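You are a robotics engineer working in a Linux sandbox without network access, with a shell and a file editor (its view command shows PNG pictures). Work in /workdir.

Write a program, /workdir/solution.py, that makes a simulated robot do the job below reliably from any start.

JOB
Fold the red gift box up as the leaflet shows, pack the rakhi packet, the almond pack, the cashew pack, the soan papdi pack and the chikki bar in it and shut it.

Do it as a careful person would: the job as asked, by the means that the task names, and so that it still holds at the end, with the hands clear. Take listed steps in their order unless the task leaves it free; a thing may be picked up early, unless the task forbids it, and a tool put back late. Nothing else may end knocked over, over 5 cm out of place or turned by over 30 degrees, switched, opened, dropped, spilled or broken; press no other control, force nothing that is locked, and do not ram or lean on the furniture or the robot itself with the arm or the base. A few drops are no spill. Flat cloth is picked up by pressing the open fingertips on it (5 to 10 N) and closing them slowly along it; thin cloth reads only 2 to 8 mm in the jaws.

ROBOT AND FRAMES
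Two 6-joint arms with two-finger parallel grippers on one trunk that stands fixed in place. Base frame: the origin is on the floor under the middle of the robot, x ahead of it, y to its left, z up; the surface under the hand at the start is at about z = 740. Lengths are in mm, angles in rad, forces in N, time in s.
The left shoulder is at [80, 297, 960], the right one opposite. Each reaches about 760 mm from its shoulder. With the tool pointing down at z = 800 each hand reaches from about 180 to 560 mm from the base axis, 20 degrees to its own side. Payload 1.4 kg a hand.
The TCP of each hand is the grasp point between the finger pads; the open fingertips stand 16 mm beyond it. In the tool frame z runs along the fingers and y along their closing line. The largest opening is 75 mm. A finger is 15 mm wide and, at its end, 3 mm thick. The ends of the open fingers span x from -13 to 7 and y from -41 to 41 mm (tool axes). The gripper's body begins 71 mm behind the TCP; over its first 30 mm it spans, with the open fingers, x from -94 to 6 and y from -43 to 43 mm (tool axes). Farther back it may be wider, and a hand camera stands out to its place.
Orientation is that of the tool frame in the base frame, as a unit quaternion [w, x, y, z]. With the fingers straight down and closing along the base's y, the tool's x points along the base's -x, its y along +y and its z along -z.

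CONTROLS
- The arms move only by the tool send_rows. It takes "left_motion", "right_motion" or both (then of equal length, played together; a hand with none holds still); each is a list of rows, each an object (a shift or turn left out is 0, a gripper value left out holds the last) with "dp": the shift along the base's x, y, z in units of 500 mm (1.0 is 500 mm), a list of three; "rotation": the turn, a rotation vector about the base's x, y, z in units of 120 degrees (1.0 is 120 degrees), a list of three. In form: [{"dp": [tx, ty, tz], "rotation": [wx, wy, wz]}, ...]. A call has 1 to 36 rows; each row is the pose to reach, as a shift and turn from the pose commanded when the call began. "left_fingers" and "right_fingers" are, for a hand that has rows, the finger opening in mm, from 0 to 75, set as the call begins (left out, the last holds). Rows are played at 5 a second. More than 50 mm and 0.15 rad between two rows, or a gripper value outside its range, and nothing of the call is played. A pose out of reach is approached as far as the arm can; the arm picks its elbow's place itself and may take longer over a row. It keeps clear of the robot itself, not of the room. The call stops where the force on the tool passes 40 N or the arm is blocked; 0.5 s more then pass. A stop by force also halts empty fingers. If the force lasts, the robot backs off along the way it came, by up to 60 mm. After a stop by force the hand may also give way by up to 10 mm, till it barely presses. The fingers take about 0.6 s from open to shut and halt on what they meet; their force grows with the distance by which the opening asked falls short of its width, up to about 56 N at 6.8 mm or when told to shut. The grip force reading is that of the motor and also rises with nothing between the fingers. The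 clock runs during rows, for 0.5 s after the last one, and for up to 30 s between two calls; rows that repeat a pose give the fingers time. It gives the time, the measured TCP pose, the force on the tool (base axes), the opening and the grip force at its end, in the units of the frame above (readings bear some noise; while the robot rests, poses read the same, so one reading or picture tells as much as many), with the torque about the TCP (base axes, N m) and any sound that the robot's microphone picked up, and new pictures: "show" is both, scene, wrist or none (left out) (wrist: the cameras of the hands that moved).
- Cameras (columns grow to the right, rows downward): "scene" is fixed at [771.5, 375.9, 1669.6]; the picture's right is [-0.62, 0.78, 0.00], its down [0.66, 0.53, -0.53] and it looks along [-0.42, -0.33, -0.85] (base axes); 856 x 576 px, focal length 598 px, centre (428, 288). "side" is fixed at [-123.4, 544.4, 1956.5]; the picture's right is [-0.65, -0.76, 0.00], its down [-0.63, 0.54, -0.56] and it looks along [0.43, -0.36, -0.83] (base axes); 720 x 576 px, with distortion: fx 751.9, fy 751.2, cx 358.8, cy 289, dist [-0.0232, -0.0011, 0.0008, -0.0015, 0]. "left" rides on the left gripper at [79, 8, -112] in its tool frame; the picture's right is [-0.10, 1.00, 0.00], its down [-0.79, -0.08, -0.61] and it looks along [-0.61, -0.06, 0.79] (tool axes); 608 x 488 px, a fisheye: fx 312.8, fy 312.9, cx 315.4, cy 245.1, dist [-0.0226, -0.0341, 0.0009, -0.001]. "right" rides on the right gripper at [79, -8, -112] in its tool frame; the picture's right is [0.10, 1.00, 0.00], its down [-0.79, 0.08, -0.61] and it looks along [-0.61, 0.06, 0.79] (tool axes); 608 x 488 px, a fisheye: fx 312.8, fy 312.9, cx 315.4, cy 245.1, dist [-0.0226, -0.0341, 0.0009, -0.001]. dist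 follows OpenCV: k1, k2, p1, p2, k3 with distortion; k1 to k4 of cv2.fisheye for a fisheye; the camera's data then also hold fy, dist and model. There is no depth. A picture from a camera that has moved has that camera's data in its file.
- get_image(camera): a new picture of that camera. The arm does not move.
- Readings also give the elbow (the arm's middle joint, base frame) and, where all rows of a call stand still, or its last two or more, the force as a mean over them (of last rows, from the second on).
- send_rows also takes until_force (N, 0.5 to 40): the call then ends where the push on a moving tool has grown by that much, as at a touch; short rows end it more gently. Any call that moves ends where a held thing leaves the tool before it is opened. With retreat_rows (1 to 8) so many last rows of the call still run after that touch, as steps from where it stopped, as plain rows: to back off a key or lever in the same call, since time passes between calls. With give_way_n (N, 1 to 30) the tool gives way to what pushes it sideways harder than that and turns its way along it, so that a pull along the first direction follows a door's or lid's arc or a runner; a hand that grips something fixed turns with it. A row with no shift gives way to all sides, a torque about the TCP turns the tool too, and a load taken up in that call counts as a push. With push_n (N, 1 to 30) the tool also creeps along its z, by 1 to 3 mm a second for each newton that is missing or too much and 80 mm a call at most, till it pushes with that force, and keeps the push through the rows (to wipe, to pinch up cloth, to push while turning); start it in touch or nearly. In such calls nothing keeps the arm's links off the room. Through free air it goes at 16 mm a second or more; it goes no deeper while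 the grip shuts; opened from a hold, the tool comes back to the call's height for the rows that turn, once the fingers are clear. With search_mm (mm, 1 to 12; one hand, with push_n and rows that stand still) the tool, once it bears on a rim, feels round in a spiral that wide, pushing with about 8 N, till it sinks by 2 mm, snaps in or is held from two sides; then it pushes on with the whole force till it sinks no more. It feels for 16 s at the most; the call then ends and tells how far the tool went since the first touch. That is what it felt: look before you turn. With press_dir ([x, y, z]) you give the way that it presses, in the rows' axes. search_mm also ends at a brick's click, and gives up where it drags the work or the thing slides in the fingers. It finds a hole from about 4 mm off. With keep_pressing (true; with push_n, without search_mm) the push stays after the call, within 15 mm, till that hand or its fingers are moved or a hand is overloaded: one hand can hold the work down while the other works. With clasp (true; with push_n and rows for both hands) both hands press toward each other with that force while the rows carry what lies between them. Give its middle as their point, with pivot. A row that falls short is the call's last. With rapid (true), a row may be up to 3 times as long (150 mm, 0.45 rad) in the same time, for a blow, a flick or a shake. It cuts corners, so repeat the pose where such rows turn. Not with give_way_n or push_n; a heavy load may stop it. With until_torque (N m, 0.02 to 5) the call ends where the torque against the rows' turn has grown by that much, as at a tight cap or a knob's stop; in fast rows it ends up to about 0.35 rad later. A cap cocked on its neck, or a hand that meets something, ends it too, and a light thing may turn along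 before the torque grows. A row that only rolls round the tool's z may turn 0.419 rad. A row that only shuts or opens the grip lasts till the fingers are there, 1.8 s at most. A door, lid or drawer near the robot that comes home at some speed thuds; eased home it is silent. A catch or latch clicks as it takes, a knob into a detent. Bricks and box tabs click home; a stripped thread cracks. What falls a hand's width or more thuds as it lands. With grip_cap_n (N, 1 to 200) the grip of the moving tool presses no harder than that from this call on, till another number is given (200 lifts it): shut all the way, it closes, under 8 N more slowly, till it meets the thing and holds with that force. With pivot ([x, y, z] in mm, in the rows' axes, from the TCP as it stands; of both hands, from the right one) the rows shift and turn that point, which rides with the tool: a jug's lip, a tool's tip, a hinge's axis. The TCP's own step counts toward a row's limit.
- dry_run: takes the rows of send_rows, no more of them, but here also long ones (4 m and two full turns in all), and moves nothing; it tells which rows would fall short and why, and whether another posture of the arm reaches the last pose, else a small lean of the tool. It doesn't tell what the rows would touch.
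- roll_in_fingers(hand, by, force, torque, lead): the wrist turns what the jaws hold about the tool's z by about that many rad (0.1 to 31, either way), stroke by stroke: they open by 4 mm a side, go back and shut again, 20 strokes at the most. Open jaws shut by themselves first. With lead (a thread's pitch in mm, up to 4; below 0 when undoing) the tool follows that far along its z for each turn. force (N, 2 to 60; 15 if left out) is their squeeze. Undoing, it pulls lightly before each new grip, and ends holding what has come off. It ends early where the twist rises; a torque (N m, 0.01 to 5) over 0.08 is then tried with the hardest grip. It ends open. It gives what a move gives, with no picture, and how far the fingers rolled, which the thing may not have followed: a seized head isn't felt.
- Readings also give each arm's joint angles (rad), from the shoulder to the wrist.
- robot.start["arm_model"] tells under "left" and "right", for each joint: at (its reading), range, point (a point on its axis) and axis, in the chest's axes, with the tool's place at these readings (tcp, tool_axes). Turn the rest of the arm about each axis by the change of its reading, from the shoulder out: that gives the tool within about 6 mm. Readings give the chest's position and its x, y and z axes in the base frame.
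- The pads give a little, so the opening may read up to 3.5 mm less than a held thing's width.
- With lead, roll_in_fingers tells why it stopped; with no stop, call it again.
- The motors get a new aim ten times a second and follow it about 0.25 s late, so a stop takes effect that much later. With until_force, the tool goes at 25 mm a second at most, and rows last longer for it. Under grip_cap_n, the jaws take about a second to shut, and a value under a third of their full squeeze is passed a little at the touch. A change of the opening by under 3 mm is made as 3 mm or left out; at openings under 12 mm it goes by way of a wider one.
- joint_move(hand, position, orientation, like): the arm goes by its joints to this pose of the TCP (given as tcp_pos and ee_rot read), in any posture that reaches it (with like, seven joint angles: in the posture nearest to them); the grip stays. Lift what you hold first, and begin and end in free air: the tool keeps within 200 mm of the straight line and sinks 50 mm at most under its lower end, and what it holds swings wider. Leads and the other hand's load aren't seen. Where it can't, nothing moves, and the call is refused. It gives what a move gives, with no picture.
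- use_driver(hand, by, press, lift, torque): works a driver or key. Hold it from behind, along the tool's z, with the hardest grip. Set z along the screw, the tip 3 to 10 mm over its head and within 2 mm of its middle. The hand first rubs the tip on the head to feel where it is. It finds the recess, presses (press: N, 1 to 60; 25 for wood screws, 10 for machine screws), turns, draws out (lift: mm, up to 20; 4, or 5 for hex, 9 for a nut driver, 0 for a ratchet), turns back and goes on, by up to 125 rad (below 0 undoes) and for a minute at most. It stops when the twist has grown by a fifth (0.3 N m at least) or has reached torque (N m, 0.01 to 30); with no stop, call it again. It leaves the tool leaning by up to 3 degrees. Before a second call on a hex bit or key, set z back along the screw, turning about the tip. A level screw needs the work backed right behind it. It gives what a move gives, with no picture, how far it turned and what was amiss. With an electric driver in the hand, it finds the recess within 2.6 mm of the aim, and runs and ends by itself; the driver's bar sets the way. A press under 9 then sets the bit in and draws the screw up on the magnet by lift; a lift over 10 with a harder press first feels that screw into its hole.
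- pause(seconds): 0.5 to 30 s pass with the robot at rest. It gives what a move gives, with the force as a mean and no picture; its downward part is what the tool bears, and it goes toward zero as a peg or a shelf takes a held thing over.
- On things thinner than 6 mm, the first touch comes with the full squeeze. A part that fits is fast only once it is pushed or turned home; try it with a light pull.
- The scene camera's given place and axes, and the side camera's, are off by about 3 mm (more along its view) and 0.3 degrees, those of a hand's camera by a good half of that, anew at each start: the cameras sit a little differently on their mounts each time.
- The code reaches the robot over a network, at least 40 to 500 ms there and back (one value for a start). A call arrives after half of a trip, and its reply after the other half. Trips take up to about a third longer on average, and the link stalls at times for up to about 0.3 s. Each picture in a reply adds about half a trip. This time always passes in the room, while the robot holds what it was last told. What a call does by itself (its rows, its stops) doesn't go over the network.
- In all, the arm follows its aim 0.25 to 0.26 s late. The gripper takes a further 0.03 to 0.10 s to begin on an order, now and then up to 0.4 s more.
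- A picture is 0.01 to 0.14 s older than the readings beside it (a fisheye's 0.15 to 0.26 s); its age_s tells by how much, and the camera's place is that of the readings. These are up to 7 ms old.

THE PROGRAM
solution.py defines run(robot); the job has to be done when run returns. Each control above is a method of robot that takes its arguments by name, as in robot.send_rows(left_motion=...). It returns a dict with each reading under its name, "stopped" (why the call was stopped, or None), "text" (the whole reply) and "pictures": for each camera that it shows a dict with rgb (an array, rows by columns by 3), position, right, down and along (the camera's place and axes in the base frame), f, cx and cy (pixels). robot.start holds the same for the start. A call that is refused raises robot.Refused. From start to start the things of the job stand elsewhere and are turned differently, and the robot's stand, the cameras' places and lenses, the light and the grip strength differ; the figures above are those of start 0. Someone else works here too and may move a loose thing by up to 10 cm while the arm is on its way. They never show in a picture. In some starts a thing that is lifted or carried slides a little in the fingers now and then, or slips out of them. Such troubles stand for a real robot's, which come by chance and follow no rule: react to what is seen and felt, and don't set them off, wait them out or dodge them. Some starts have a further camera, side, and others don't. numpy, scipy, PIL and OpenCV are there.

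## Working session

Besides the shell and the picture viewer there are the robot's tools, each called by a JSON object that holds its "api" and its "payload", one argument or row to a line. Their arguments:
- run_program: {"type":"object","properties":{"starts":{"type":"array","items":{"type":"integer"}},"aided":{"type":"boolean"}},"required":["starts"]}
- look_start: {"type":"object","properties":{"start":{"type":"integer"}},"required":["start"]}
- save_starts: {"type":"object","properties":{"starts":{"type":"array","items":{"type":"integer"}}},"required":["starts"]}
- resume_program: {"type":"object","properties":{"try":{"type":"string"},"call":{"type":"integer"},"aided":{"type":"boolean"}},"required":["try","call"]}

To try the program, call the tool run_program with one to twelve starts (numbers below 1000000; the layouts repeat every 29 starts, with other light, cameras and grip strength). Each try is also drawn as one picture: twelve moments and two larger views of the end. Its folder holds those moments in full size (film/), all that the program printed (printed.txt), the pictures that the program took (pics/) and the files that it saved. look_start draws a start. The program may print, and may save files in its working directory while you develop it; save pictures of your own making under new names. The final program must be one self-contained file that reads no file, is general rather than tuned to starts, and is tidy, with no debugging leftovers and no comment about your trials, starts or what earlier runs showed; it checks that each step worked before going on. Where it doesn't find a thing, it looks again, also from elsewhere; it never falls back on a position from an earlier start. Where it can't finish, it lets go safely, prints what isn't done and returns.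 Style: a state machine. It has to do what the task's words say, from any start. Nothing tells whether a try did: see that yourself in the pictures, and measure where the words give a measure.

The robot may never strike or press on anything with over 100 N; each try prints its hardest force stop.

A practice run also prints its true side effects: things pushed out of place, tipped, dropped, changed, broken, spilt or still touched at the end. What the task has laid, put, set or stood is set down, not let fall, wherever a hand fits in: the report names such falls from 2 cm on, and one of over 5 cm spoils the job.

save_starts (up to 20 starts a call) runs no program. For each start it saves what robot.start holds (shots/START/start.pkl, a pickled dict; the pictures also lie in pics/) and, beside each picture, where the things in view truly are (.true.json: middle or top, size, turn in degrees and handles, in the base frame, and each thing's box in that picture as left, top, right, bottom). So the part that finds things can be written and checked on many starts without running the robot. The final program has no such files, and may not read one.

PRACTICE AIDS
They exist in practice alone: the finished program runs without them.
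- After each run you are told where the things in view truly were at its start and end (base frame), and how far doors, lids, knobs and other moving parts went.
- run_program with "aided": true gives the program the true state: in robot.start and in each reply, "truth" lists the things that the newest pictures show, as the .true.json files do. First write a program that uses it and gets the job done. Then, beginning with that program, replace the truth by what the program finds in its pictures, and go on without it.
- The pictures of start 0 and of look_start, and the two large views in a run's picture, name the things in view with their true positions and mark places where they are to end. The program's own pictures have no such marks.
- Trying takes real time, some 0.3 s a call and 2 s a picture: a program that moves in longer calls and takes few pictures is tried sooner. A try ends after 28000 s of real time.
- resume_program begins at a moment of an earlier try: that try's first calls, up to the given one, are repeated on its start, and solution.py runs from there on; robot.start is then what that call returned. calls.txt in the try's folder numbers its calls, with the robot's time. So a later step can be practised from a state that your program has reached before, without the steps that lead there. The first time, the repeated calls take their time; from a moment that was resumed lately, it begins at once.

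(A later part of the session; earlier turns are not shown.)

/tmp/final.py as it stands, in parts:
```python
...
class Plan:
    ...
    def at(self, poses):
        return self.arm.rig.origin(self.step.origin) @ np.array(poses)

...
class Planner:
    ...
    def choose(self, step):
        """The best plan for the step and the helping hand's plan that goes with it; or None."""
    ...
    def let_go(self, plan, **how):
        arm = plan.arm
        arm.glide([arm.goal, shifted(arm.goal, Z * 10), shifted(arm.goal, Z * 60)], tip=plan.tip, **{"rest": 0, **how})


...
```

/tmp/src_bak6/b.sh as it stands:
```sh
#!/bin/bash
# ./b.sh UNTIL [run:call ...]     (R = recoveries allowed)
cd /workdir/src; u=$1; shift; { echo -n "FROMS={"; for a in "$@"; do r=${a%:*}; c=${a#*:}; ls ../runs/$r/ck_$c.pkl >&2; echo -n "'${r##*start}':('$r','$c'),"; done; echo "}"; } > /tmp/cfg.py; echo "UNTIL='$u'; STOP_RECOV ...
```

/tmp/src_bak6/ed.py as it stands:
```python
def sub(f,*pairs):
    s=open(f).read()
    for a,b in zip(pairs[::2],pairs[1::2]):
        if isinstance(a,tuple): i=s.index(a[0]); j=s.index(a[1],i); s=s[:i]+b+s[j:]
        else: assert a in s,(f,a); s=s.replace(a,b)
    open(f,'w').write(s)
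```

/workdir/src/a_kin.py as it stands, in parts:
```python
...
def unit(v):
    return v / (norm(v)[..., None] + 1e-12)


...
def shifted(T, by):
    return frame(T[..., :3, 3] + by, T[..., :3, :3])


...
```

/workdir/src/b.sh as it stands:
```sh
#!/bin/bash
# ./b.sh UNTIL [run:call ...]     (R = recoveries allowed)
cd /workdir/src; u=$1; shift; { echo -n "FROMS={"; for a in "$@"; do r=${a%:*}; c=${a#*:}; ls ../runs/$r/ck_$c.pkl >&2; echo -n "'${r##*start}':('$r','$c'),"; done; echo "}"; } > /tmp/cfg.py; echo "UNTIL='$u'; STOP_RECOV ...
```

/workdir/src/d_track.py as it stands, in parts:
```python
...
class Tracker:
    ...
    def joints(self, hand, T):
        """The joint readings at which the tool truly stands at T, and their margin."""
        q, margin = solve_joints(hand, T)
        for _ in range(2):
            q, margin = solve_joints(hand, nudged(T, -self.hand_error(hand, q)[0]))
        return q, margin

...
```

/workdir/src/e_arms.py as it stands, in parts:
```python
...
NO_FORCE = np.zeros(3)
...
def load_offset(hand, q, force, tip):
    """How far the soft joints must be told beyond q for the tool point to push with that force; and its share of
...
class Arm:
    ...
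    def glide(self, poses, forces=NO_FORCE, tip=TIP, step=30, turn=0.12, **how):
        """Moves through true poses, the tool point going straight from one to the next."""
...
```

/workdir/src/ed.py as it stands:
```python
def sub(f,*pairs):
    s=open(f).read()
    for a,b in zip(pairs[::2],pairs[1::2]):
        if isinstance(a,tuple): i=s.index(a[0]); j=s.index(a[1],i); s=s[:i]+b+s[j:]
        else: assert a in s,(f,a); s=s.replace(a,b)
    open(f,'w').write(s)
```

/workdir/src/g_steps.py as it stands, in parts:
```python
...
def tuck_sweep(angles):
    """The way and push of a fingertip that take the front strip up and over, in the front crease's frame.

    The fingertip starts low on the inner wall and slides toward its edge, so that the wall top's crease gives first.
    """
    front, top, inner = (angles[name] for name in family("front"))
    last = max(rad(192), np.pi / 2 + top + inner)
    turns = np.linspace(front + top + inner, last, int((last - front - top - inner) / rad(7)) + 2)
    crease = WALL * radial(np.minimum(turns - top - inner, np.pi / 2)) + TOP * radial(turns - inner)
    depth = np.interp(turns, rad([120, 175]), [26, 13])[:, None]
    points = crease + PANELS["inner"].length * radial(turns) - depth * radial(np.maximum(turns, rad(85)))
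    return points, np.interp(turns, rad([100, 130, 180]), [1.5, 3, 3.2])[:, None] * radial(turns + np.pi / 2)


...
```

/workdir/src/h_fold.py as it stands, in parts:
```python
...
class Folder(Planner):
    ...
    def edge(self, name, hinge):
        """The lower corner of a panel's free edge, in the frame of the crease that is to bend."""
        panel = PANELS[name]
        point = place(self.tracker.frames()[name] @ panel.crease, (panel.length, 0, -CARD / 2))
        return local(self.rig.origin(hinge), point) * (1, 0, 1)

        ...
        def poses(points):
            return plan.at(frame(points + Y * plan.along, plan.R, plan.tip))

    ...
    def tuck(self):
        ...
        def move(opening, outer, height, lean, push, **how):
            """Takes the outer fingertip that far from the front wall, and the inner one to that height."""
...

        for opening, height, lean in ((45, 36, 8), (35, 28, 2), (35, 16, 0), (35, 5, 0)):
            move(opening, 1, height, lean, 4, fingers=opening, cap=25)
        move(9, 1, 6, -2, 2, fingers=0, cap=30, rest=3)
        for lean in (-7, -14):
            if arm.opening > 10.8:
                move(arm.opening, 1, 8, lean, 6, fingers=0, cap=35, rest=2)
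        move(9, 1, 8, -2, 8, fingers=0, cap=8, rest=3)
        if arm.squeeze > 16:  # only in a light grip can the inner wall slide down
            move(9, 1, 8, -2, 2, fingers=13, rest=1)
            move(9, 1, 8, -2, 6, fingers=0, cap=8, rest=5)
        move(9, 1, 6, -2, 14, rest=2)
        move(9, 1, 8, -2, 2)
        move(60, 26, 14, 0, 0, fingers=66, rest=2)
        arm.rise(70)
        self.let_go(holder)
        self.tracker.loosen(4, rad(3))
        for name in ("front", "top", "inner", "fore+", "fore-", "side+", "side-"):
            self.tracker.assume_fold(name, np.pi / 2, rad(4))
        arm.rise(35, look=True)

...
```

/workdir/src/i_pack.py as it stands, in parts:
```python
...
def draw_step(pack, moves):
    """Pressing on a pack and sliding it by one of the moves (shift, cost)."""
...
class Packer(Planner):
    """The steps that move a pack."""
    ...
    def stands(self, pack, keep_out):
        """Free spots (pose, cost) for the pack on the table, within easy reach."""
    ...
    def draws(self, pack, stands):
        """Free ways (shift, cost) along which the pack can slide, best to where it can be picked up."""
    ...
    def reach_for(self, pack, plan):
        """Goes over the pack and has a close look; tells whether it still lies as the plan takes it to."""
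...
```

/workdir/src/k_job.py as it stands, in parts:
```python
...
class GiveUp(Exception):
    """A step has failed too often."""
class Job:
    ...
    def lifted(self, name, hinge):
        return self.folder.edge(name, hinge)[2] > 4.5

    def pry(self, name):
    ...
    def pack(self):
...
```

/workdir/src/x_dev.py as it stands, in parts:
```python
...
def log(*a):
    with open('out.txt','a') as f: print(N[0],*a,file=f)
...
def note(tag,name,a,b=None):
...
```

{"api": "resume_program", "payload": {
  "try": "071_start1000",
  "call": 271,
  "aided": true
}}

```text
start 1000: the program ran to its end; ended at 617 s after 45 calls; force stops 0; side effects: none; picture: runs/072_start1000/film.png
truly, at the start (base frame, mm): red gift box middle [339.0, -27.0, 741.0], turned -179.0 degrees; rakhi packet middle [287.0, 364.0, 748.0], turned -17.0 degrees; red gift box inside top [339.0, -29.0, 743.0], turned -179.0 degrees; almond pack middle [334.0, 242.0, 750.0], turned -86.0 degrees; cashew pack middle [478.0, 216.0, 750.0], turned 12.0 degrees; soan papdi pack middle [581.0, 120.0, 750.0], turned 133.0 degrees; chikki bar middle [481.0, -363.0, 748.0], turned -125.0 degrees; red gift box right side middle [211.0, -28.0, 741.0], turned to 0.0 degrees (shut 90.0, open 0.0); red gift box right back ear middle [212.0, -141.0, 741.0], turned to 0.0 degrees (shut 90.0, open 0.0); red gift box back wall middle [340.0, -140.0, 741.0], turned to -0.0 degrees (shut 90.0, open 0.0); red gift box right front ear middle [210.0, 84.0, 741.0], turned to -0.0 degrees (shut 90.0, open 0.0); red gift box inner wall middle [337.0, 145.0, 741.0], turned to -0.0 degrees (shut 90.0, open 0.0); red gift box front wall middle [338.0, 86.0, 741.0], turned to -0.0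 degrees (shut 90.0, open 0.0); red gift box wall top middle [338.0, 116.0, 741.0], turned to -0.0 degrees (shut 90.0, open 0.0); red gift box left side middle [467.0, -26.0, 741.0], turned to 0.0 degrees (shut 90.0, open 0.0); red gift box right lid wing middle [224.0, -253.0, 741.0], turned to 0.0 degrees (shut 90.0, open 0.0)
truly, at the end (base frame, mm): red gift box middle [386.0, 47.0, 742.0], turned -178.0 degrees; rakhi packet middle [287.0, 364.0, 748.0], turned -17.0 degrees; red gift box inside top [386.0, 45.0, 743.0], turned -178.0 degrees; almond pack middle [431.0, 370.0, 750.0], turned 0.0 degrees; cashew pack middle [513.0, 291.0, 750.0], turned -1.0 degrees; soan papdi pack middle [519.0, 388.0, 750.0], turned -180.0 degrees; chikki bar middle [428.0, -426.0, 748.0], turned -180.0 degrees; red gift box lid flap middle [395.0, -278.0, 742.0], turned to 0.3 degrees (shut 90.0, open 0.0); red gift box right lid wing middle [275.0, -181.0, 746.0], turned to 12.0 degrees (shut 90.0, open 0.0); red gift box wall top middle [384.0, 131.0, 795.0], turned to 80.2 degrees (shut 90.0, open 0.0); red gift box lid middle [392.0, -174.0, 741.0], turned to 0.2 degrees (shut 90.0, open 0.0); red gift box front wall middle [384.0, 134.0, 768.0], turned to 89.5 degrees (shut 90.0, open 0.0); red gift box inner wall middle [384.0, 127.0, 770.0], turned to 98.9 degrees (shut 90.0, open 0.0); red gift box left lid wing middle [510.0, -174.0, 742.0], turned to 0.2 degrees (shut 90.0, open 0.0); red gift box right side middle [284.0, 44.0, 768.0], turned to 89.3 degrees (shut 90.0, open 0.0); red gift box right back ear middle [316.0, -39.0, 769.0], turned to 87.8 degrees (shut 90.0, open 0.0)
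truly, parts that move: red gift box right side turns from 90 (shut) to 0 (open) degrees: 0 at the start, 0 to 161.7 on the way, 89.3 at the end; red gift box right back ear turns from 90 (shut) to 0 (open) degrees: 0 at the start, -77.1 to 171.9 on the way, 87.8 at the end; red gift box back wall turns from 90 (shut) to 0 (open) degrees: -0 at the start, -3 to 1 on the way, -0.3 at the end; red gift box right front ear turns from 90 (shut) to 0 (open) degrees: -0 at the start, -78.8 to 171 on the way, 89.6 at the end; red gift box inner wall turns from 90 (shut) to 0 (open) degrees: -0 at the start, -0.5 to 107.2 on the way, 98.9 at the end; red gift box front wall turns from 90 (shut) to 0 (open) degrees: -0 at the start, -0.3 to 90.5 on the way, 89.5 at the end; red gift box wall top turns from 90 (shut) to 0 (open) degrees: -0 at the start, -0 to 97.2 on the way, 80.2 at the end; red gift box left side turns from 90 (shut) to 0 (open) degrees: 0 at the start, 0 to 161.1 on the way, 89 at the end
Not done: folding the wings and the flap, folding the back wall, shutting the lid, packing the rakhi packet, packing the almond pack, packing the cashew pack, packing the soan papdi pack, packing the chikki bar
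```

```bash
cd /workdir/runs; grep -v "settle\|scan\|TRAIL\| see " 072_start1000/out.txt | cut -c1-170 | head -40
```

```text
271 CK FRONT [390.  23.] -177 front=35 top=5 inner=10 side+=89 fore+=87 aft+=88 wing+=11 side-=87 fore-=87 aft-=87
271 t=545 TUCK IN THE FRONT  left score 1.96 at [  -0. -213.   59.] z [0.01, -0.24, -0.97] x [-1.0, -0.1, 0.0] | right score 1.19 at [23. 71. 20.] z [0.46, 0.2, -0.87] x 
274   press right 18 [-1.1 -0.6 22.1]
277   sweep [ 3.5  0.4 84.4] aim [ 4.3 -0.  85. ] w 51.7 g 0.0 F [3. 3. 0.] tr 9 0.02 front=81 top=5 inner=19 side+=89 fore+=89 fore-=89 [389.0, 25.0, 741.0] -177.0 
278   sweep [-24.    0.7  74.9] aim [-30.5   0.   76.3] w 51.7 g 0.0 F [5. 2. 4.] tr 16 0.02 front=90 top=17 inner=35 side+=89 fore+=90 fore-=90 [389.0, 25.0, 741.0] -177
279   sweep [-35.3   0.8  43.8] aim [-44.7   0.   44.9] w 51.9 g 0.1 F [ 1. -2.  6.] tr 17 0.03 front=90 top=74 inner=35 side+=89 fore+=90 fore-=90 [389.0, 25.0, 741.0] -
280   down [-42.8   1.1  32.3] aim [-44.   0.  36.] w 44.9 g 0.3 F [1. 2. 4.] tr 13 0.04 front=90 top=87 inner=31 side+=89 fore+=90 fore-=90 [389.0, 25.0, 741.0] -177.0 
281   down [-32.5   1.3  26.6] aim [-34.   0.  28.] w 35.1 g 4.2 F [3. 2. 4.] tr 14 0.03 front=88 top=96 inner=37 side+=90 fore+=90 fore-=90 [389.0, 25.0, 741.0] -177.0 
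282   down [-32.7   1.3  16.8] aim [-34.   0.  16.] w 34.6 g 1.6 F [2. 2. 6.] tr 16 0.02 front=88 top=97 inner=46 side+=90 fore+=90 fore-=90 [389.0, 25.0, 741.0] -177.0 
283   down [-32.4   1.6   3.4] aim [-34.   0.   5.] w 34.9 g 1.7 F [1. 1. 3.] tr 16 0.03 front=89 top=97 inner=54 side+=90 fore+=90 fore-=90 [389.0, 25.0, 741.0] -177.0 
284   down [-10.4   1.7   3.8] aim [-8.  0.  6.] w 16.8 g 18.9 F [1. 2. 1.] tr 4 0.03 front=90 top=72 inner=98 side+=90 fore+=90 fore-=90 [389.0, 25.0, 741.0] -177.0 
285   down [-11.    1.2   4.4] aim [-15.8   0.    8. ] w 10.1 g 39.6 F [9. 5. 6.] tr 16 0.04 front=90 top=73 inner=107 side+=89 fore+=90 fore-=90 [389.0, 25.0, 743.0] -17
286 HEARD heard: click, click
286   down [-6.  -0.3  1.2] aim [-8.  0.  8.] w 9.7 g 4.2 F [-1. -1.  6.] tr 12 0.01 front=90 top=80 inner=101 side+=89 fore+=90 fore-=90 [389.0, 25.0, 741.0] -177.0 
287   down [-5.4 -0.  -2.5] aim [-8.  0.  6.] w 9.9 g 5.1 F [ 1.  1. 14.] tr 34 0.06 front=90 top=80 inner=100 side+=89 fore+=90 fore-=90 [389.0, 25.0, 741.0] -177.0 
288   down [-7.   1.  -0.2] aim [-8.  0.  8.] w 9.7 g 4.2 F [-1. -1. -3.] tr 8 0.01 front=90 top=80 inner=100 side+=89 fore+=90 fore-=90 [389.0, 25.0, 741.0] -177.0 
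289   down [-35.2   2.3  11.1] aim [-34.   0.  14.] w 66.6 g 0.1 F [-0. -1. -1.] tr 5 0.02 front=90 top=80 inner=99 side+=89 fore+=90 fore-=90 [389.0, 25.0, 741.0] -177.0
294 CK FRONT [392.  23.] -177 front=89 top=90 inner=90 side+=88 fore+=90 aft+=88 wing+=11 side-=89 fore-=90 aft-=87
294 t=583 SLIDE THE CARTON  left score 1.75 at [102. -29.  29.] z [0.03, 0.0, -1.0] x [-0.1, 1.0, 0.0] 
303   pinch [  1.9 -32.3   9.3] aim [  0.3 -30.   12. ] w 2.3 g 26.0 F [-0. -1.  1.] tr 1 0.01 side+=89 fore+=90 aft+=88 [388.0, 25.0, 743.0] -177.0 
306   dragged [102.4 -57.2  13.9] aim [103.5 -58.8  13.4] w 2.3 g 26.7 F [ 0.  0. -2.] tr 10 0.03 front=90 top=80 inner=99 side+=89 fore+=90 aft+=88 side-=89 fore-=90 [38
307 predicted [391.4  45.4] -177.92070651730842
310 CK FLAPS [389.  45.] -178 front=88 top=90 inner=90 side+=89 fore+=90 aft+=88 wing+=11 side-=88 fore-=90 aft-=87
316 END FLAPS t 616.9 {'find the box': 1, 'look': 1, 'move the chikki bar aside': 1, 'move the almond pack aside': 1, 'move the cashew pack aside': 1, 'move the soan papd
```

```bash
cd /workdir/runs; grep " CK " 071_start1000/out.txt | cut -c1-150 | sed -n 8,30p; grep -c "PRY UP THE INNER" 06[189]*/out.txt | grep -v ":1"; awk '$1>225 && $1<246' 071_start1000/out.txt | grep " see " | cut -c1-150
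```

```text
97 CK SIDES [399.  20.] -177 top=2 inner=6
111 CK SIDES [398.  21.] -177 top=2 inner=6 wing+=12
122 CK SIDES [397.  20.] -178 top=2 inner=5 side+=4 wing+=12
133 CK SIDES [395.  20.] -177 top=3 inner=5 side+=5 wing+=12
145 CK SIDES [394.  21.] -177 top=3 inner=5 side+=15 wing+=12
158 CK SIDES [395.  21.] -177 top=3 inner=5 side+=88 fore+=-39 aft+=-39 wing+=12
173 CK SIDES [394.  21.] -177 top=3 inner=5 side+=87 fore+=-39 aft+=-39 wing+=12 side-=9
186 CK SIDES [394.  21.] -177 top=3 inner=5 side+=87 fore+=-40 aft+=-39 wing+=12 side-=87 fore-=-38 aft-=-38
198 CK EARS [394.  21.] -177 top=2 inner=5 side+=87 fore+=-39 aft+=-39 wing+=12 side-=78 fore-=85 aft-=-38
210 CK EARS [394.  21.] -177 top=2 inner=5 side+=87 fore+=-39 aft+=-40 wing+=11 side-=75 fore-=88 aft-=87
222 CK EARS [394.  21.] -177 inner=6 side+=82 fore+=87 aft+=-39 wing+=11 side-=75 fore-=88 aft-=87
234 CK EARS [394.  21.] -177 inner=6 side+=76 fore+=87 aft+=89 wing+=11 side-=75 fore-=88 aft-=87
239 CK EARS [393.  22.] -177 inner=6 side+=76 fore+=87 aft+=89 wing+=11 side-=89 fore-=87 aft-=87
245 CK EARS [391.  22.] -176 inner=6 side+=89 fore+=88 aft+=89 wing+=11 side-=87 fore-=87 aft-=88
257 CK FRONT [391.  24.] -176 top=5 inner=8 side+=89 fore+=88 aft+=89 wing+=11 side-=87 fore-=87 aft-=88
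271 CK FRONT [390.  23.] -177 front=35 top=5 inner=10 side+=89 fore+=87 aft+=88 wing+=11 side-=87 fore-=87 aft-=87
295 CK FRONT [390.  28.] -177 front=49 top=48 inner=50 side+=88 fore+=90 aft+=88 wing+=11 side-=87 fore-=90 aft-=87
320 CK FRONT [391.  28.] -177 front=49 top=52 inner=54 side+=88 fore+=90 aft+=87 wing+=11 side-=87 fore-=90 aft-=86
344 CK FRONT [391.  28.] -177 front=49 top=47 inner=49 side+=88 fore+=90 aft+=86 wing+=11 side-=87 fore-=90 aft-=86
367 CK FRONT [392.  28.] -177 front=49 top=52 inner=54 side+=88 fore+=90 aft+=85 wing+=11 side-=88 fore-=90 aft-=86
069_start61/out.txt:2
226 see right 135/153  [ 1.2 -1.7] 0.5 
232 see right 128/150  [ 1.5 -1.8] 0.4 
233 see scene 145/146  [ 1.3 -1.8] 0.4 
234 see side 170/171  [ 1.1 -1.9] 0.5 
235 see left 157/160  [ 1.2 -1.8] 0.4 
239 see left 90/92  [ 2.6 -1.5] 0.2 
241 see left 123/146  [ 2.2 -1.2] 0.2 
245 see left 115/127  [ 2.1 -0.6] 0.6 
```

```bash
cd /workdir/src; cat d_track.py
```

```text
from c_carton import *  #DEV
# ---------------------------------------------------------------- tracking

POSE, ANGLES = slice(0, 3), slice(3, 17)
CAMERA = {"left": slice(17, 41), "right": slice(41, 65), "scene": slice(65, 71), "side": slice(71, 77)}
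# A hand's errors: joint zeros, shift and tilt of its shoulder, its camera's mount, and what holds only nearby.
HAND_DOUBT = [0.02, 0.02, 0.02, 0.04, 0.04, 0.05] + [9] * 3 + [0.015] * 3 + [1.5] * 3 + [0.003] * 3
NEARBY_DOUBT = np.array([1.0] * 3 + [0.0035] * 3)
FIXED_DOUBT = [4] * 3 + [0.005] * 3


def error_basis(hand, q):
    """How the hand's first twelve errors shift and turn the tool; and the tool's pose as read."""
    T, points, axes = chain(hand, q)
    arms = T[..., None, :3, 3] - points
    joints = flip(np.concatenate([np.cross(axes, arms), axes], -1))
    mount = np.zeros_like(joints) + np.eye(6)
    mount[..., :3, 3:] = -skew(arms[..., 0, :])
    return np.concatenate([joints, mount], -1), T


def nudged(T, twist):
    return frame(T[..., :3, 3] + twist[..., :3], spin(twist[..., 3:]) @ T[..., :3, :3])


def find_red_edges(view, pixels, normals, reach):
    """Along each normal, how far off (px) red card ends, and whether it does so clearly."""
    steps = np.arange(-reach.max() - 4, reach.max() + 4.01, 0.5)
    lines = pixels[:, None] + normals[:, None] * steps[:, None]
    across = normals[:, None, ::-1] * (1, -1)
    colour = sum(view.sample(lines + k * across) for k in (-2.5, 0, 2.5)) / 3
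    excess = colour[..., 0] - colour[..., 1]
    red = np.clip(redness(colour) / 0.2 - 1, 0, 1)
    red[~view.shows(lines, 1)] = np.nan
    i = np.arange(8, len(steps) - 8)
    score = np.mean([red[:, i - k] for k in range(2, 8)], 0) - np.min([red[:, i + k] for k in range(1, 6)], 0)
    score += 0.1 * (excess[:, i - 2] - excess[:, i + 2]) / (abs(excess[:, i - 4]) + 10)
    score -= 0.2 * abs(steps[i]) / reach[:, None] + 9 * (abs(steps[i]) > reach[:, None])
    score = np.nan_to_num(score, nan=-1)
    j = i[score.argmax(1)]
    profile = np.take_along_axis(excess, j[:, None] + np.arange(-7, 8), 1)
    inside = profile[:, :3].mean(1, keepdims=True)
    profile[:, 7:] = np.minimum.accumulate(profile[:, 7:], 1)
    share = np.clip((profile - profile[:, -1:]) / np.maximum(inside - profile[:, -1:], 1), 0, 1)
    return steps[j] + (share.sum(1) - 7.5) / 2, score.max(1) > 0.45


class Tracker:
    """A Kalman filter over the carton's pose and folds and the errors of hands and cameras, fed by card edges."""

    def __init__(self):
        doubt = [1, 1, 1] + [0.01] * 14 + (HAND_DOUBT + list(NEARBY_DOUBT)) * 2 + FIXED_DOUBT * 2
        self.x, self.cov = np.zeros(len(doubt)), np.diag(np.square(doubt))
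        self.seen_at = {hand: np.zeros(6) for hand in HANDS}

    @property
    def box(self):
        return frame([*self.x[:2], TABLE], about(Z, self.x[2]))

    @property
    def angles(self):
        return dict(zip(FOLDS, self.x[ANGLES]))

    def frames(self, **angles):
        return panel_frames(self.box, {**self.angles, **angles})

    def snapshot(self):
        return self.x.copy(), self.cov.copy(), dict(self.seen_at)

    def restore(self, snapshot):
        self.x, self.cov, self.seen_at = (part.copy() for part in snapshot)

    def assume(self, index, value, doubt):
        self.x[index], self.cov[index, :], self.cov[:, index] = value, 0, 0
        self.cov[index, index] = np.square(doubt)

    def assume_fold(self, name, angle, doubt):
        self.assume(3 + FOLDS.index(name), angle, doubt)

    def loosen(self, shift, folds=rad(0.5)):
        """The carton may have moved by about that many mm."""
        self.cov[range(17), range(17)] += np.square([shift, shift, shift / 150] + [folds] * 14)

    def nearness(self, hand, q):
        return np.exp(-((q - self.seen_at[hand]) ** 2).sum(-1) / 0.5)

    def hand_error(self, hand, q):
        basis, T = error_basis(hand, q)
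        errors = self.x[CAMERA[hand]]
        return basis @ errors[:12] + self.nearness(hand, q)[..., None] * errors[18:], T

    def true_pose(self, hand, q):
        twist, T = self.hand_error(hand, q)
        return nudged(T, twist)

    def joints(self, hand, T):
        """The joint readings at which the tool truly stands at T, and their margin."""
        q, margin = solve_joints(hand, T)
        for _ in range(2):
            q, margin = solve_joints(hand, nudged(T, -self.hand_error(hand, q)[0]))
        return q, margin

    def aim(self, view):
        """Corrects the view's pose; returns how its shift and turn depend on its camera's errors."""
        errors = self.x[CAMERA[view.name]]
        if view.name not in HANDS:
            view.pose = nudged(view.told, errors)
            return np.eye(6)
        basis, T = error_basis(view.name, view.q)
        mount, lever = np.kron(np.eye(2), T[:3, :3]), np.eye(6)
        lever[:3, 3:] = -skew(view.told[:3, 3] - T[:3, 3])
        view.tool = self.true_pose(view.name, view.q)
        view.pose = view.tool @ np.linalg.inv(T) @ nudged(view.told, mount @ errors[12:18])
        return np.hstack([lever @ basis, mount, lever])

    def edges(self, view, hidden):
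        """The red faces' borders that the view should show: panel, point, pixel, normal, pixels a mm."""
        frames = self.frames()
        T = np.array(list(frames.values()))[EDGE_PANEL]
        sight = local(T, view.eye) - EDGE_POINT
        own = EDGE_POINT + np.sign(sight[:, 2:]) * Z * CARD / 2
        points = place(T, own)
        pixels = view.project(points)
        slope = np.stack([view.project(points + axis) - pixels for axis in (X, Y, Z)], -1)
        normals = unit(apply(slope @ T[:, :3, :3], np.cross(EDGE_NORMAL, Z))[:, ::-1] * (1, -1))
        outward = (apply(slope @ T[:, :3, :3], EDGE_NORMAL) * normals).sum(1)
        normals *= np.sign(outward)[:, None]
        slope = apply(flip(slope), normals)
        cut_width = -(slope * T[:, :3, 2]).sum(1) * np.sign(sight[:, 2]) * CARD
        good = view.shows(pixels) & (abs(outward) > 0.14) & ~hidden(view, points)
        good &= card_depth(frames, view.eye, unit(points - view.eye)) > norm(sight) - 4
        clear = np.all([np.isinf(card_depth(frames, view.eye, view.rays(pixels + k * normals))) for k in (2, 4)], 0)
        good &= clear | (cut_width > 2.5)
        return EDGE_PANEL[good], own[good], pixels[good], normals[good], slope[good]

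    def sensitivity(self, view, panel, own, slope):
        """The edge points in the room, and how their pixels move with the state."""
        frames = self.frames()
        points = place(np.array(list(frames.values()))[panel], own)
        J = np.zeros((len(points), len(self.x)))
        J[:, :2], J[:, 2] = slope[:, :2], np.cross(points - self.box[:3, 3], slope)[:, 2]
        creases = np.array([frames[name] @ PANELS[name].crease for name in FOLDS])
        levers = np.cross(points[:, None] - creases[:, :3, 3], slope[:, None])
        J[:, ANGLES] = -(levers * creases[:, :3, 1]).sum(-1) * MOVES_WITH[panel]
        camera = self.aim(view)
        J[:, CAMERA[view.name]] = -np.hstack([slope, np.cross(points - view.eye, slope)]) @ camera
        return points, J

    def move_on(self, hand, q):
        """Errors that held only near the last picture's posture fade."""
        keep, i = self.nearness(hand, q), np.arange(CAMERA[hand].stop - 6, CAMERA[hand].stop)
        self.x[i] *= keep
        self.cov[i] *= keep
        self.cov[:, i] *= keep
        self.cov[i, i] += (1.05 - keep**2) * NEARBY_DOUBT**2
        self.seen_at[hand] = q

    def see(self, view, hidden):
        """Fits the state to a picture; returns how many edge points were found and how many were expected."""
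        if view.name in HANDS:
            self.move_on(view.name, view.q)
        prior, information = self.x.copy(), np.linalg.inv(self.cov)
        for limit in (45, 24, 12, 6, 3, 3):
            self.aim(view)
            panel, own, pixels, normals, slope = self.edges(view, hidden)
            if len(panel) < 10:
                return 0, 0
            J = self.sensitivity(view, panel, own, slope)[1]
            reach = np.clip(2 + 2.5 * np.sqrt(((J @ self.cov) * J).sum(1)), 3, limit)
            if reach.max() < limit / 2:
                continue
            offsets, found = find_red_edges(view, pixels, normals, reach)
            target = (pixels * normals).sum(1) + offsets
            noise = np.maximum(0.7, reach / 4)
            for _ in range(3):
                points, J = self.sensitivity(view, panel, own, slope)
                miss = target - (view.project(points) * normals).sum(1)
                weight = found / (noise**2 + miss**2) / 4
                cov = np.linalg.inv(information + (J.T * weight) @ J)
                self.x += cov @ (J.T @ (weight * miss) - information @ (self.x - prior))
        self.cov = (cov + cov.T) / 2
        self.aim(view)
        view.fit = panel, pixels, normals, offsets, found  #DEV
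        return np.sum(found & (abs(miss) < 1.5)), len(found)
```

```bash
cd /workdir/src; cat > /tmp/e.py <<'E'
from ed import sub
sub('h_fold.py','''        if arm.squeeze > 16:  # only in a light grip can the inner wall slide down
            move(9, 1, 8, -2, 2, fingers=13, rest=1)
            move(9, 1, 8, -2, 6, fingers=0, cap=8, rest=5)
        move(9, 1, 6, -2, 14, rest=2)
        move(9, 1, 8, -2, 2)
''','''        for grip in (8, 14):  # in a light grip, the fingers slide down the front wall and take the inner wall along
            if self.rig.clicks < 2:
                move(13, 2, 16, -2, 0, fingers=14, rest=1)
                move(9, 1, 16, -2, 0, fingers=0, cap=grip, rest=5)
                move(9, 1, 8, -2, 6 + grip, rest=2)
        move(9, 1, 8, -2, 2)
''')
E
./pp /tmp/e.py; R=5 ./b.sh FLAPS 071_start1000:295 071_start1009:213
```

```text
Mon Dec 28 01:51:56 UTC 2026../runs/071_start1000/ck_295.pkl
../runs/071_start1009/ck_213.pkl
```

{"api": "resume_program", "payload": {
  "try": "071_start1000",
  "call": 295,
  "aided": true
}}

```text
start 1000: the program ran to its end; ended at 744 s after 99 calls; force stops 0; side effects: none; picture: runs/073_start1000/film.png
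truly, at the start (base frame, mm): red gift box middle [339.0, -27.0, 741.0], turned -179.0 degrees; rakhi packet middle [287.0, 364.0, 748.0], turned -17.0 degrees; red gift box inside top [339.0, -29.0, 743.0], turned -179.0 degrees; almond pack middle [334.0, 242.0, 750.0], turned -86.0 degrees; cashew pack middle [478.0, 216.0, 750.0], turned 12.0 degrees; soan papdi pack middle [581.0, 120.0, 750.0], turned 133.0 degrees; chikki bar middle [481.0, -363.0, 748.0], turned -125.0 degrees; red gift box right side middle [211.0, -28.0, 741.0], turned to 0.0 degrees (shut 90.0, open 0.0); red gift box right back ear middle [212.0, -141.0, 741.0], turned to 0.0 degrees (shut 90.0, open 0.0); red gift box back wall middle [340.0, -140.0, 741.0], turned to -0.0 degrees (shut 90.0, open 0.0); red gift box right front ear middle [210.0, 84.0, 741.0], turned to -0.0 degrees (shut 90.0, open 0.0); red gift box inner wall middle [337.0, 145.0, 741.0], turned to -0.0 degrees (shut 90.0, open 0.0); red gift box front wall middle [338.0, 86.0, 741.0], turned to -0.0 degrees (shut 90.0, open 0.0); red gift box wall top middle [338.0, 116.0, 741.0], turned to -0.0 degrees (shut 90.0, open 0.0); red gift box left side middle [467.0, -26.0, 741.0], turned to 0.0 degrees (shut 90.0, open 0.0); red gift box right lid wing middle [224.0, -253.0, 741.0], turned to 0.0 degrees (shut 90.0, open 0.0)
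truly, at the end (base frame, mm): red gift box middle [390.0, 28.0, 741.0], turned -177.0 degrees; rakhi packet middle [287.0, 364.0, 748.0], turned -17.0 degrees; red gift box inside top [390.0, 27.0, 743.0], turned -177.0 degrees; almond pack middle [431.0, 370.0, 750.0], turned 0.0 degrees; cashew pack middle [513.0, 291.0, 750.0], turned -1.0 degrees; soan papdi pack middle [519.0, 388.0, 750.0], turned -180.0 degrees; chikki bar middle [428.0, -426.0, 748.0], turned -180.0 degrees; red gift box lid flap middle [405.0, -296.0, 742.0], turned to 0.2 degrees (shut 90.0, open 0.0); red gift box right lid wing middle [284.0, -202.0, 746.0], turned to 12.0 degrees (shut 90.0, open 0.0); red gift box wall top middle [385.0, 148.0, 787.0], turned to 32.5 degrees (shut 90.0, open 0.0); red gift box inner wall middle [386.0, 124.0, 800.0], turned to 74.1 degrees (shut 90.0, open 0.0); red gift box lid middle [401.0, -193.0, 742.0], turned to -0.0 degrees (shut 90.0, open 0.0); red gift box front wall middle [385.0, 131.0, 763.0], turned to 52.3 degrees (shut 90.0, open 0.0); red gift box right front ear middle [314.0, 109.0, 769.0], turned to 88.2 degrees (shut 90.0, open 0.0); red gift box left front ear middle [459.0, 116.0, 769.0], turned to 87.7 degrees (shut 90.0, open 0.0); red gift box right back ear middle [321.0, -60.0, 769.0], turned to 87.3 degrees (shut 90.0, open 0.0)
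truly, parts that move: red gift box right side turns from 90 (shut) to 0 (open) degrees: 0 at the start, 0 to 89.8 on the way, 88.7 at the end; red gift box right back ear turns from 90 (shut) to 0 (open) degrees: 0 at the start, 0 to 87.8 on the way, 87.3 at the end; red gift box back wall turns from 90 (shut) to 0 (open) degrees: -0 at the start, -0 to 5 on the way, 0 at the end; red gift box right front ear turns from 90 (shut) to 0 (open) degrees: -0 at the start, -0 to 98.9 on the way, 88.2 at the end; red gift box inner wall turns from 90 (shut) to 0 (open) degrees: -0 at the start, -0 to 131 on the way, 74.1 at the end; red gift box front wall turns from 90 (shut) to 0 (open) degrees: -0 at the start, -0 to 90.8 on the way, 52.3 at the end; red gift box wall top turns from 90 (shut) to 0 (open) degrees: -0 at the start, -0 to 59.7 on the way, 32.5 at the end; red gift box left side turns from 90 (shut) to 0 (open) degrees: 0 at the start, 0 to 88.1 on the way, 88.1 at the end
Giving up: could not tuck in the front
Not done: folding the front wall, locking the front wall, folding the wings and the flap, folding the back wall, shutting the lid, packing the rakhi packet, packing the almond pack, packing the cashew pack, packing the soan papdi pack, packing the chikki bar
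```

```bash
cd /workdir/runs; grep -v "settle\|scan\|TRAIL\| see " 073_start1000/out.txt | cut -c1-130 | head -42
```

```text
295 CK FRONT [390.  28.] -177 front=49 top=48 inner=50 side+=88 fore+=90 aft+=88 wing+=11 side-=87 fore-=90 aft-=87
295 t=587 TUCK IN THE FRONT  left score 1.96 at [  -0. -133.   90.] z [0.01, -0.24, -0.97] x [-1.0, -0.1, 0.0] | right score 1.24 
296 resync left [ 0.7  2.4 -2.6]
297 resync right [-2.5 -2.  -1.7]
300   press right 18 [-1.4 -1.9 22.7]
303   sweep [-9.4  1.9 59.1] aim [-10.3   0.   65.1] w 52.1 g 0.1 F [ 2.  2. -0.] tr 6 0.02 front=62 top=26 inner=82 side+=89 fore
304   sweep [-28.4   3.6  49.6] aim [-34.6   0.   58.2] w 52.1 g 0.1 F [2. 3. 2.] tr 6 0.02 front=69 top=28 inner=89 side+=89 fore
305   sweep [-34.8   3.4  42. ] aim [-43.3   0.   49.2] w 52.1 g 0.1 F [ 1. -1.  2.] tr 10 0.02 front=75 top=29 inner=93 side+=89 
306   down [-38.4   3.7  30.8] aim [-44.   0.  36.] w 45.1 g 0.2 F [3. 4. 3.] tr 12 0.03 front=82 top=30 inner=100 side+=90 fore+=
307   down [-30.9   3.5  22.5] aim [-34.   0.  28.] w 34.9 g 1.0 F [-0. -1.  2.] tr 10 0.03 front=86 top=32 inner=110 side+=89 for
308   down [-31.6   3.2  10.6] aim [-34.   0.  16.] w 34.9 g 0.7 F [1. 2. 3.] tr 11 0.02 front=88 top=33 inner=114 side+=89 fore+=
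309   down [-32.1   3.    0.3] aim [-34.   0.   5.] w 34.9 g 1.3 F [0. 1. 3.] tr 14 0.02 front=87 top=32 inner=114 side+=89 fore+=
310   down [-7.8  2.3 -0.1] aim [-8.  0.  6.] w 14.7 g 22.8 F [-1. -1. -3.] tr 5 0.01 front=91 top=44 inner=128 side+=90 fore+=90 
311   down [-9.4  3.4  0.7] aim [-13.7   0.    8. ] w 9.7 g 31.4 F [7. 3. 4.] tr 12 0.05 front=91 top=57 inner=122 side+=90 fore+=
312   down [-5.6  2.  -1.1] aim [-8.  0.  8.] w 9.7 g 5.5 F [-1. -2.  4.] tr 10 0.02 front=90 top=59 inner=120 side+=90 fore+=90 f
313   down [-10.5   3.5   4.2] aim [-11.   0.  16.] w 14.1 g 3.3 F [ 0. -1. -5.] tr 15 0.02 front=90 top=51 inner=122 side+=90 for
314   down [-6.3  3.   5.3] aim [-8.  0. 16.] w 10.9 g 5.9 F [-1. -2.  0.] tr 12 0.02 front=90 top=56 inner=122 side+=90 fore+=90 
315   down [-5.3  2.1 -2.2] aim [-8.  0.  8.] w 8.8 g 19.9 F [ 0.  0. 11.] tr 33 0.06 front=90 top=59 inner=121 side+=90 fore+=90 
316   down [-10.7   4.1   5.1] aim [-11.   0.  16.] w 14.3 g 2.6 F [ 0. -2. -4.] tr 15 0.02 front=90 top=51 inner=122 side+=90 for
317   down [-5.6  3.7  6. ] aim [-8.  0. 16.] w 8.8 g 22.4 F [-1. -1. -5.] tr 12 0.02 front=90 top=58 inner=121 side+=90 fore+=90 
318   down [-5.2  3.1  1.8] aim [-8.  0.  8.] w 8.8 g 23.0 F [-0.  1. 21.] tr 52 0.08 front=90 top=60 inner=120 side+=90 fore+=90 
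319   down [-6.6  4.   4.6] aim [-8.  0.  8.] w 8.8 g 22.9 F [ 2.  2. -3.] tr 5 0.01 front=90 top=60 inner=120 side+=90 fore+=90 f
320   down [-34.    1.8  11.4] aim [-34.   0.  14.] w 66.1 g 0.3 F [-1. -2. -1.] tr 4 0.01 front=60 top=32 inner=74 side+=89 fore+
325 CK FRONT [391.  28.] -177 front=49 top=53 inner=55 side+=88 fore+=90 aft+=87 wing+=11 side-=88 fore-=90 aft-=86
325 t=632 TUCK IN THE FRONT  left score 1.96 at [  -0. -125.   88.] z [0.01, -0.24, -0.97] x [-1.0, -0.0, 0.0] | right score 1.24 
328   press right 18 [-2.8 -0.8 21.4]
331   sweep [-9.9  1.7 53.1] aim [-15.6   0.   60.1] w 52.3 g 0.0 F [2. 3. 1.] tr 7 0.02 front=61 top=36 inner=82 side+=89 fore+=8
332   sweep [-21.9   1.7  49.3] aim [-30.6   0.   54.7] w 52.3 g 0.1 F [1. 1. 2.] tr 10 0.01 front=72 top=36 inner=82 side+=89 for
333   sweep [-31.5   1.1  44.6] aim [-42.6   0.   46. ] w 52.3 g 0.1 F [2. 2. 4.] tr 16 0.03 front=76 top=36 inner=84 side+=89 for
334   down [-37.2   1.   41.8] aim [-44.  -0.  36.] w 45.1 g 0.1 F [4. 0. 8.] tr 23 0.04 front=81 top=34 inner=84 side+=89 fore+=8
335   down [-33.7   1.1  39.6] aim [-34.  -0.  28.] w 41.6 g 23.7 F [ 4.  4. 12.] tr 28 0.07 front=86 top=10 inner=108 side+=89 fo
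336   down [-34.5   1.   38.3] aim [-34.  -0.  16.] w 40.9 g 20.4 F [ 5.  3. 16.] tr 38 0.07 front=87 top=8 inner=109 side+=89 for
337   down [-34.3   1.4  37. ] aim [-34.  -0.   5.] w 39.9 g 22.3 F [ 3.  2. 21.] tr 50 0.07 front=88 top=7 inner=111 side+=89 for
338   down [-18.7   0.5  37.5] aim [-8. -0.  6.] w 35.7 g 25.7 F [ 1. -0. 16.] tr 39 0.08 front=88 top=5 inner=116 side+=89 fore+=
339   down [-32.8   1.3  33.6] aim [-34.7  -0.    8. ] w 33.2 g 28.3 F [ 5.  0. 17.] tr 46 0.06 front=91 top=5 inner=121 side+=89 
340   down [-16.8   2.5  14.8] aim [-32.2  -0.    8. ] w 15.5 g 30.3 F [ 5. -1.  9.] tr 31 0.02 front=91 top=56 inner=123 side+=89
341   down [-7.5  1.1 -1. ] aim [-8. -0.  8.] w 13.9 g 4.4 F [-2. -2.  4.] tr 13 0.02 front=90 top=51 inner=122 side+=89 fore+=90 
342   down [-10.7   2.7   4.7] aim [-11.  -0.  16.] w 14.5 g 8.1 F [-1.  0. -0.] tr 14 0.01 front=90 top=48 inner=125 side+=89 for
343   down [-8.   2.2  4.9] aim [-8. -0. 16.] w 14.1 g 5.5 F [-0. -2.  0.] tr 12 0.01 front=90 top=50 inner=124 side+=89 fore+=90 
344   down [-4.8  1.3 -0.9] aim [-8. -0.  8.] w 8.8 g 28.3 F [-0.  0. 12.] tr 35 0.06 front=90 top=58 inner=122 side+=89 fore+=90 
345   down [-10.3   2.7   5.4] aim [-11.  -0.  16.] w 14.3 g 3.2 F [-0. -1. -5.] tr 14 0.01 front=90 top=51 inner=123 side+=89 for
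346   down [-5.8  2.5  5.4] aim [-8. -0. 16.] w 8.6 g 21.8 F [-2. -1. -4.] tr 12 0.01 front=90 top=58 inner=121 side+=89 fore+=90 
```

```bash
cd /workdir/src; cp /tmp/src_bak6/h_fold.py h_fold.py; cat > /tmp/e.py <<'E'
from ed import sub
sub('k_job.py','''        return self.folder.edge(name, hinge)[2] > 4.5
''','''        """Whether a fingerpad can get under the edge. A second prying weakens the inner wall's crease, so that less
        will do there at first."""
        return self.folder.edge(name, hinge)[2] > (3 if name == "inner" and not self.tries["fold the front"] else 4.5)
''')
sub('g_steps.py','[26, 13])[:, None]','[28, 13])[:, None]')
E
./pp /tmp/e.py
cat > /tmp/x_exp.py <<'E'
def exp_draw(self, pack, keep_out):
    moves = self.draws(pack, self.stands(pack, keep_out))
    plan = self.choose(draw_step(pack, moves))[0]
    note(plan.step.title, "", plan)
    if self.reach_for(pack, plan):
        arm, (down, end) = plan.arm, plan.at(plan.poses[1:3])
        move = end[:3, 3] - down[:3, 3]
        push = 0.45 * unit(move) - Z
        strain = load_offset(arm.hand, self.tracker.joints(arm.hand, down)[0], push, plan.tip)[1]
        push *= min(6, 0.6 / strain); log('push',push,'move',move,'tip',plan.tip)
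        arm.glide([shifted(down, Z * 10), down, down], [NO_FORCE, NO_FORCE, Z * push[2]], plan.tip, 12, rest=0,look=True)
        note("drawn", pack.name, plan.arm, plan.tip)
        for t in np.linspace(0,.6,9)[1:]:
            arm.glide(shifted(down,move*t), push, plan.tip, step=10,rest=0)
            note("drawn", pack.name, plan.arm, plan.tip)
        self.let_go(plan, rest=1, look=True)
    raise GiveUp('x')
Packer.draw=exp_draw
E
cat build.sh; X=/tmp/x_exp.py R=5 ./b.sh SHUT 071_start1009:394
```

```text
#!/bin/bash
# dev build: ./build.sh x1.py
cd /workdir/src; cat [a-k]_*.py x_dev.py "$@" | grep -v '^from [a-z]_[a-z]* import' > /workdir/solution.py; python3 -m py_compile /workdir/solution.py && date
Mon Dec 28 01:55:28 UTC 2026../runs/071_start1009/ck_394.pkl
```

{"api": "resume_program", "payload": {
  "try": "071_start1009",
  "call": 394,
  "aided": true
}}

```text
start 1009: the program ran to its end; ended at 825 s after 20 calls; force stops 0; side effects: none; picture: runs/074_start1009/film.png
truly, at the start (base frame, mm): red gift box middle [495.0, 79.0, 742.0], turned 180.0 degrees; rakhi packet middle [351.0, 308.0, 748.0], turned -65.0 degrees; red gift box inside top [495.0, 78.0, 743.0], turned 180.0 degrees; almond pack middle [399.0, 468.0, 750.0], turned -134.0 degrees; cashew pack middle [568.0, 378.0, 750.0], turned -59.0 degrees; soan papdi pack middle [674.0, 281.0, 750.0], turned 59.0 degrees; chikki bar middle [410.0, -372.0, 748.0], turned 13.0 degrees; red gift box right back ear middle [366.0, -32.0, 742.0], turned to -0.0 degrees (shut 90.0, open 0.0); red gift box right side middle [367.0, 80.0, 742.0], turned to -0.0 degrees (shut 90.0, open 0.0); red gift box right front ear middle [368.0, 193.0, 742.0], turned to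 -0.0 degrees (shut 90.0, open 0.0); red gift box right lid wing middle [376.0, -144.0, 742.0], turned to 0.0 degrees (shut 90.0, open 0.0); red gift box back wall middle [494.0, -34.0, 742.0], turned to -0.1 degrees (shut 90.0, open 0.0); red gift box inner wall middle [496.0, 252.0, 742.0], turned to 0.0 degrees (shut 90.0, open 0.0); red gift box wall top middle [496.0, 223.0, 742.0], turned to -0.0 degrees (shut 90.0, open 0.0); red gift box front wall middle [496.0, 193.0, 742.0], turned to -0.0 degrees (shut 90.0, open 0.0); red gift box lid middle [493.0, -142.0, 741.0], turned to 0.1 degrees (shut 90.0, open 0.0)
truly, at the end (base frame, mm): red gift box middle [387.0, 49.0, 741.0], turned -178.0 degrees; rakhi packet middle [385.0, 8.0, 751.0], turned 2.0 degrees; red gift box inside top [387.0, 47.0, 743.0], turned -178.0 degrees; almond pack middle [427.0, 81.0, 753.0], turned -178.0 degrees; cashew pack middle [346.0, 72.0, 753.0], turned -178.0 degrees; soan papdi pack middle [634.0, 296.0, 750.0], turned 59.0 degrees; chikki bar middle [609.0, -352.0, 748.0], turned 1.0 degrees; red gift box lid flap middle [398.0, -242.0, 827.0], turned to 78.5 degrees (shut 90.0, open 0.0); red gift box right lid wing middle [299.0, -167.0, 802.0], turned to 92.7 degrees (shut 90.0, open 0.0); red gift box lid middle [395.0, -166.0, 782.0], turned to -1.3 degrees (shut 90.0, open 0.0); red gift box wall top middle [384.0, 133.0, 795.0], turned to 90.0 degrees (shut 90.0, open 0.0); red gift box front wall middle [384.0, 136.0, 768.0], turned to 89.5 degrees (shut 90.0, open 0.0); red gift box inner wall middle [384.0, 129.0, 768.0], turned to 89.2 degrees (shut 90.0, open 0.0); red gift box left lid wing middle [490.0, -160.0, 802.0], turned to 95.6 degrees (shut 90.0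, open 0.0); red gift box right side middle [285.0, 45.0, 768.0], turned to 89.8 degrees (shut 90.0, open 0.0); red gift box right back ear middle [318.0, -38.0, 768.0], turned to 88.2 degrees (shut 90.0, open 0.0)
truly, parts that move: red gift box right back ear turns from 90 (shut) to 0 (open) degrees: -0 at the start, -76.4 to 171.7 on the way, 88.2 at the end; red gift box right side turns from 90 (shut) to 0 (open) degrees: -0 at the start, -0.1 to 161.5 on the way, 89.8 at the end; red gift box right front ear turns from 90 (shut) to 0 (open) degrees: -0 at the start, -78.8 to 171.1 on the way, 89.6 at the end; red gift box right lid wing turns from 90 (shut) to 0 (open) degrees: 0 at the start, 0 to 172 on the way, 92.7 at the end; red gift box back wall turns from 90 (shut) to 0 (open) degrees: -0.1 at the start, -4.7 to 18.2 on the way, 18.2 at the end; red gift box inner wall turns from 90 (shut) to 0 (open) degrees: 0 at the start, -0.5 to 109.4 on the way, 89.2 at the end; red gift box wall top turns from 90 (shut) to 0 (open) degrees: -0 at the start, -0 to 97.4 on the way, 90 at the end; red gift box front wall turns from 90 (shut) to 0 (open) degrees: -0 at the start, -0.2 to 90.5 on the way, 89.5 at the end
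Giving up: x
Not done: shutting the lid, packing the soan papdi pack, packing the chikki bar
```

```bash
cd /workdir/runs; grep -v "scan\|TRAIL\| see " 074_start1009/out.txt | cut -c1-190 | head -42
```

```text
394 CK PACK [388.  48.] -178 front=86 top=89 inner=90 back=18 flap=78 side+=89 fore+=89 aft+=89 wing+=91 side-=89 fore-=90 aft-=85 wing-=95
394 t=797 DRAW THE SOAN PAPDI PACK NEARER  left score 1.47 at [-297. -217.   34.] z [0.69, 0.2, -0.69] x [-0.7, -0.2, -0.7] 
395   confirm soan papdi pack [12.   3.2 -2. ] 0.45
397   confirm soan papdi pack [8.  1.3 2. ] 0.47
397   seen [ 0.4 -6.  47.1] aim [-3.4 -3.7 43. ] w 14.4 g 0.1 F [ 1. -3.  0.] tr 8 0.02  [387.0, 49.0, 741.0] -178.0 err [9.2 1.7 1. ] -0 tilt 0
398    settle left [ 0.2 -0.6  1.2] [ 0.  -0.7  1.4 -1.3 -0.2 -0.1]
398 push [-2.2  0.8 -5.2] move [-112.5   41.9    0. ] tip [ 6. -0. 16.]
399   drawn [-0.5 -7.4  7.2] aim [ 1.9 -9.8 10. ] w 14.4 g 0.1 F [ 0. -1.  8.] tr 59 0.16  [387.0, 49.0, 741.0] -178.0 err [9.2 1.7 1. ] -0 tilt 0
400   drawn [-0.2  5.3  6.7] aim [ 0.2 -1.  10. ] w 14.4 g 0.1 F [-1.  1.  6.] tr 64 0.20  [387.0, 49.0, 741.0] -178.0 err [14.2 -1.3  1. ] -0 tilt 0
401   drawn [-0.4 14.   7. ] aim [-1.5  7.9 10. ] w 14.4 g 0.1 F [ 0. -4.  5.] tr 63 0.19  [387.0, 49.0, 741.0] -178.0 err [15.2 -2.3  1. ] -0 tilt 0
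402   drawn [-1.8 20.1  6.9] aim [-3.2 16.7 10. ] w 14.4 g 0.0 F [ 1. -2.  6.] tr 64 0.19  [387.0, 49.0, 741.0] -178.0 err [19.2 -3.3  1. ] -0 tilt 0
403   drawn [-3.7 29.   7. ] aim [-4.8 25.5 10. ] w 14.4 g 0.0 F [ 1. -2.  6.] tr 63 0.19  [387.0, 49.0, 741.0] -178.0 err [24.2 -4.3  1. ] -0 tilt 0
404   drawn [-5.7 38.3  7.1] aim [-6.5 34.4 10. ] w 14.4 g 0.0 F [ 2. -4.  5.] tr 63 0.19  [387.0, 49.0, 741.0] -178.0 err [29.2 -6.3  1. ] -0 tilt 0
405   drawn [-7.8 46.1  6.9] aim [-8.2 43.2 10. ] w 14.4 g 0.0 F [ 1. -3.  5.] tr 63 0.19  [387.0, 49.0, 741.0] -178.0 err [35.2 -8.3  1. ] -0 tilt 0
406   drawn [-9.5 54.8  6.8] aim [-9.9 52.1 10. ] w 14.4 g 0.2 F [ 0. -4.  5.] tr 62 0.19  [387.0, 49.0, 741.0] -178.0 err [ 41.2 -10.3   1. ] -0 tilt 0
407   drawn [-11.5  63.3   6.9] aim [-11.5  60.9  10. ] w 14.4 g 0.0 F [ 1. -4.  4.] tr 62 0.19  [387.0, 49.0, 741.0] -178.0 err [ 49.2 -13.3   1. ] -0 tilt 0
408 GIVE UP x
414 END PACK t 824.6 {'find the box': 1, 'look': 1, 'move the chikki bar aside': 1, 'move the rakhi packet aside': 1, 'slide the carton within reach': 0, 'pry up the inner': 1, 'pry up the w
```

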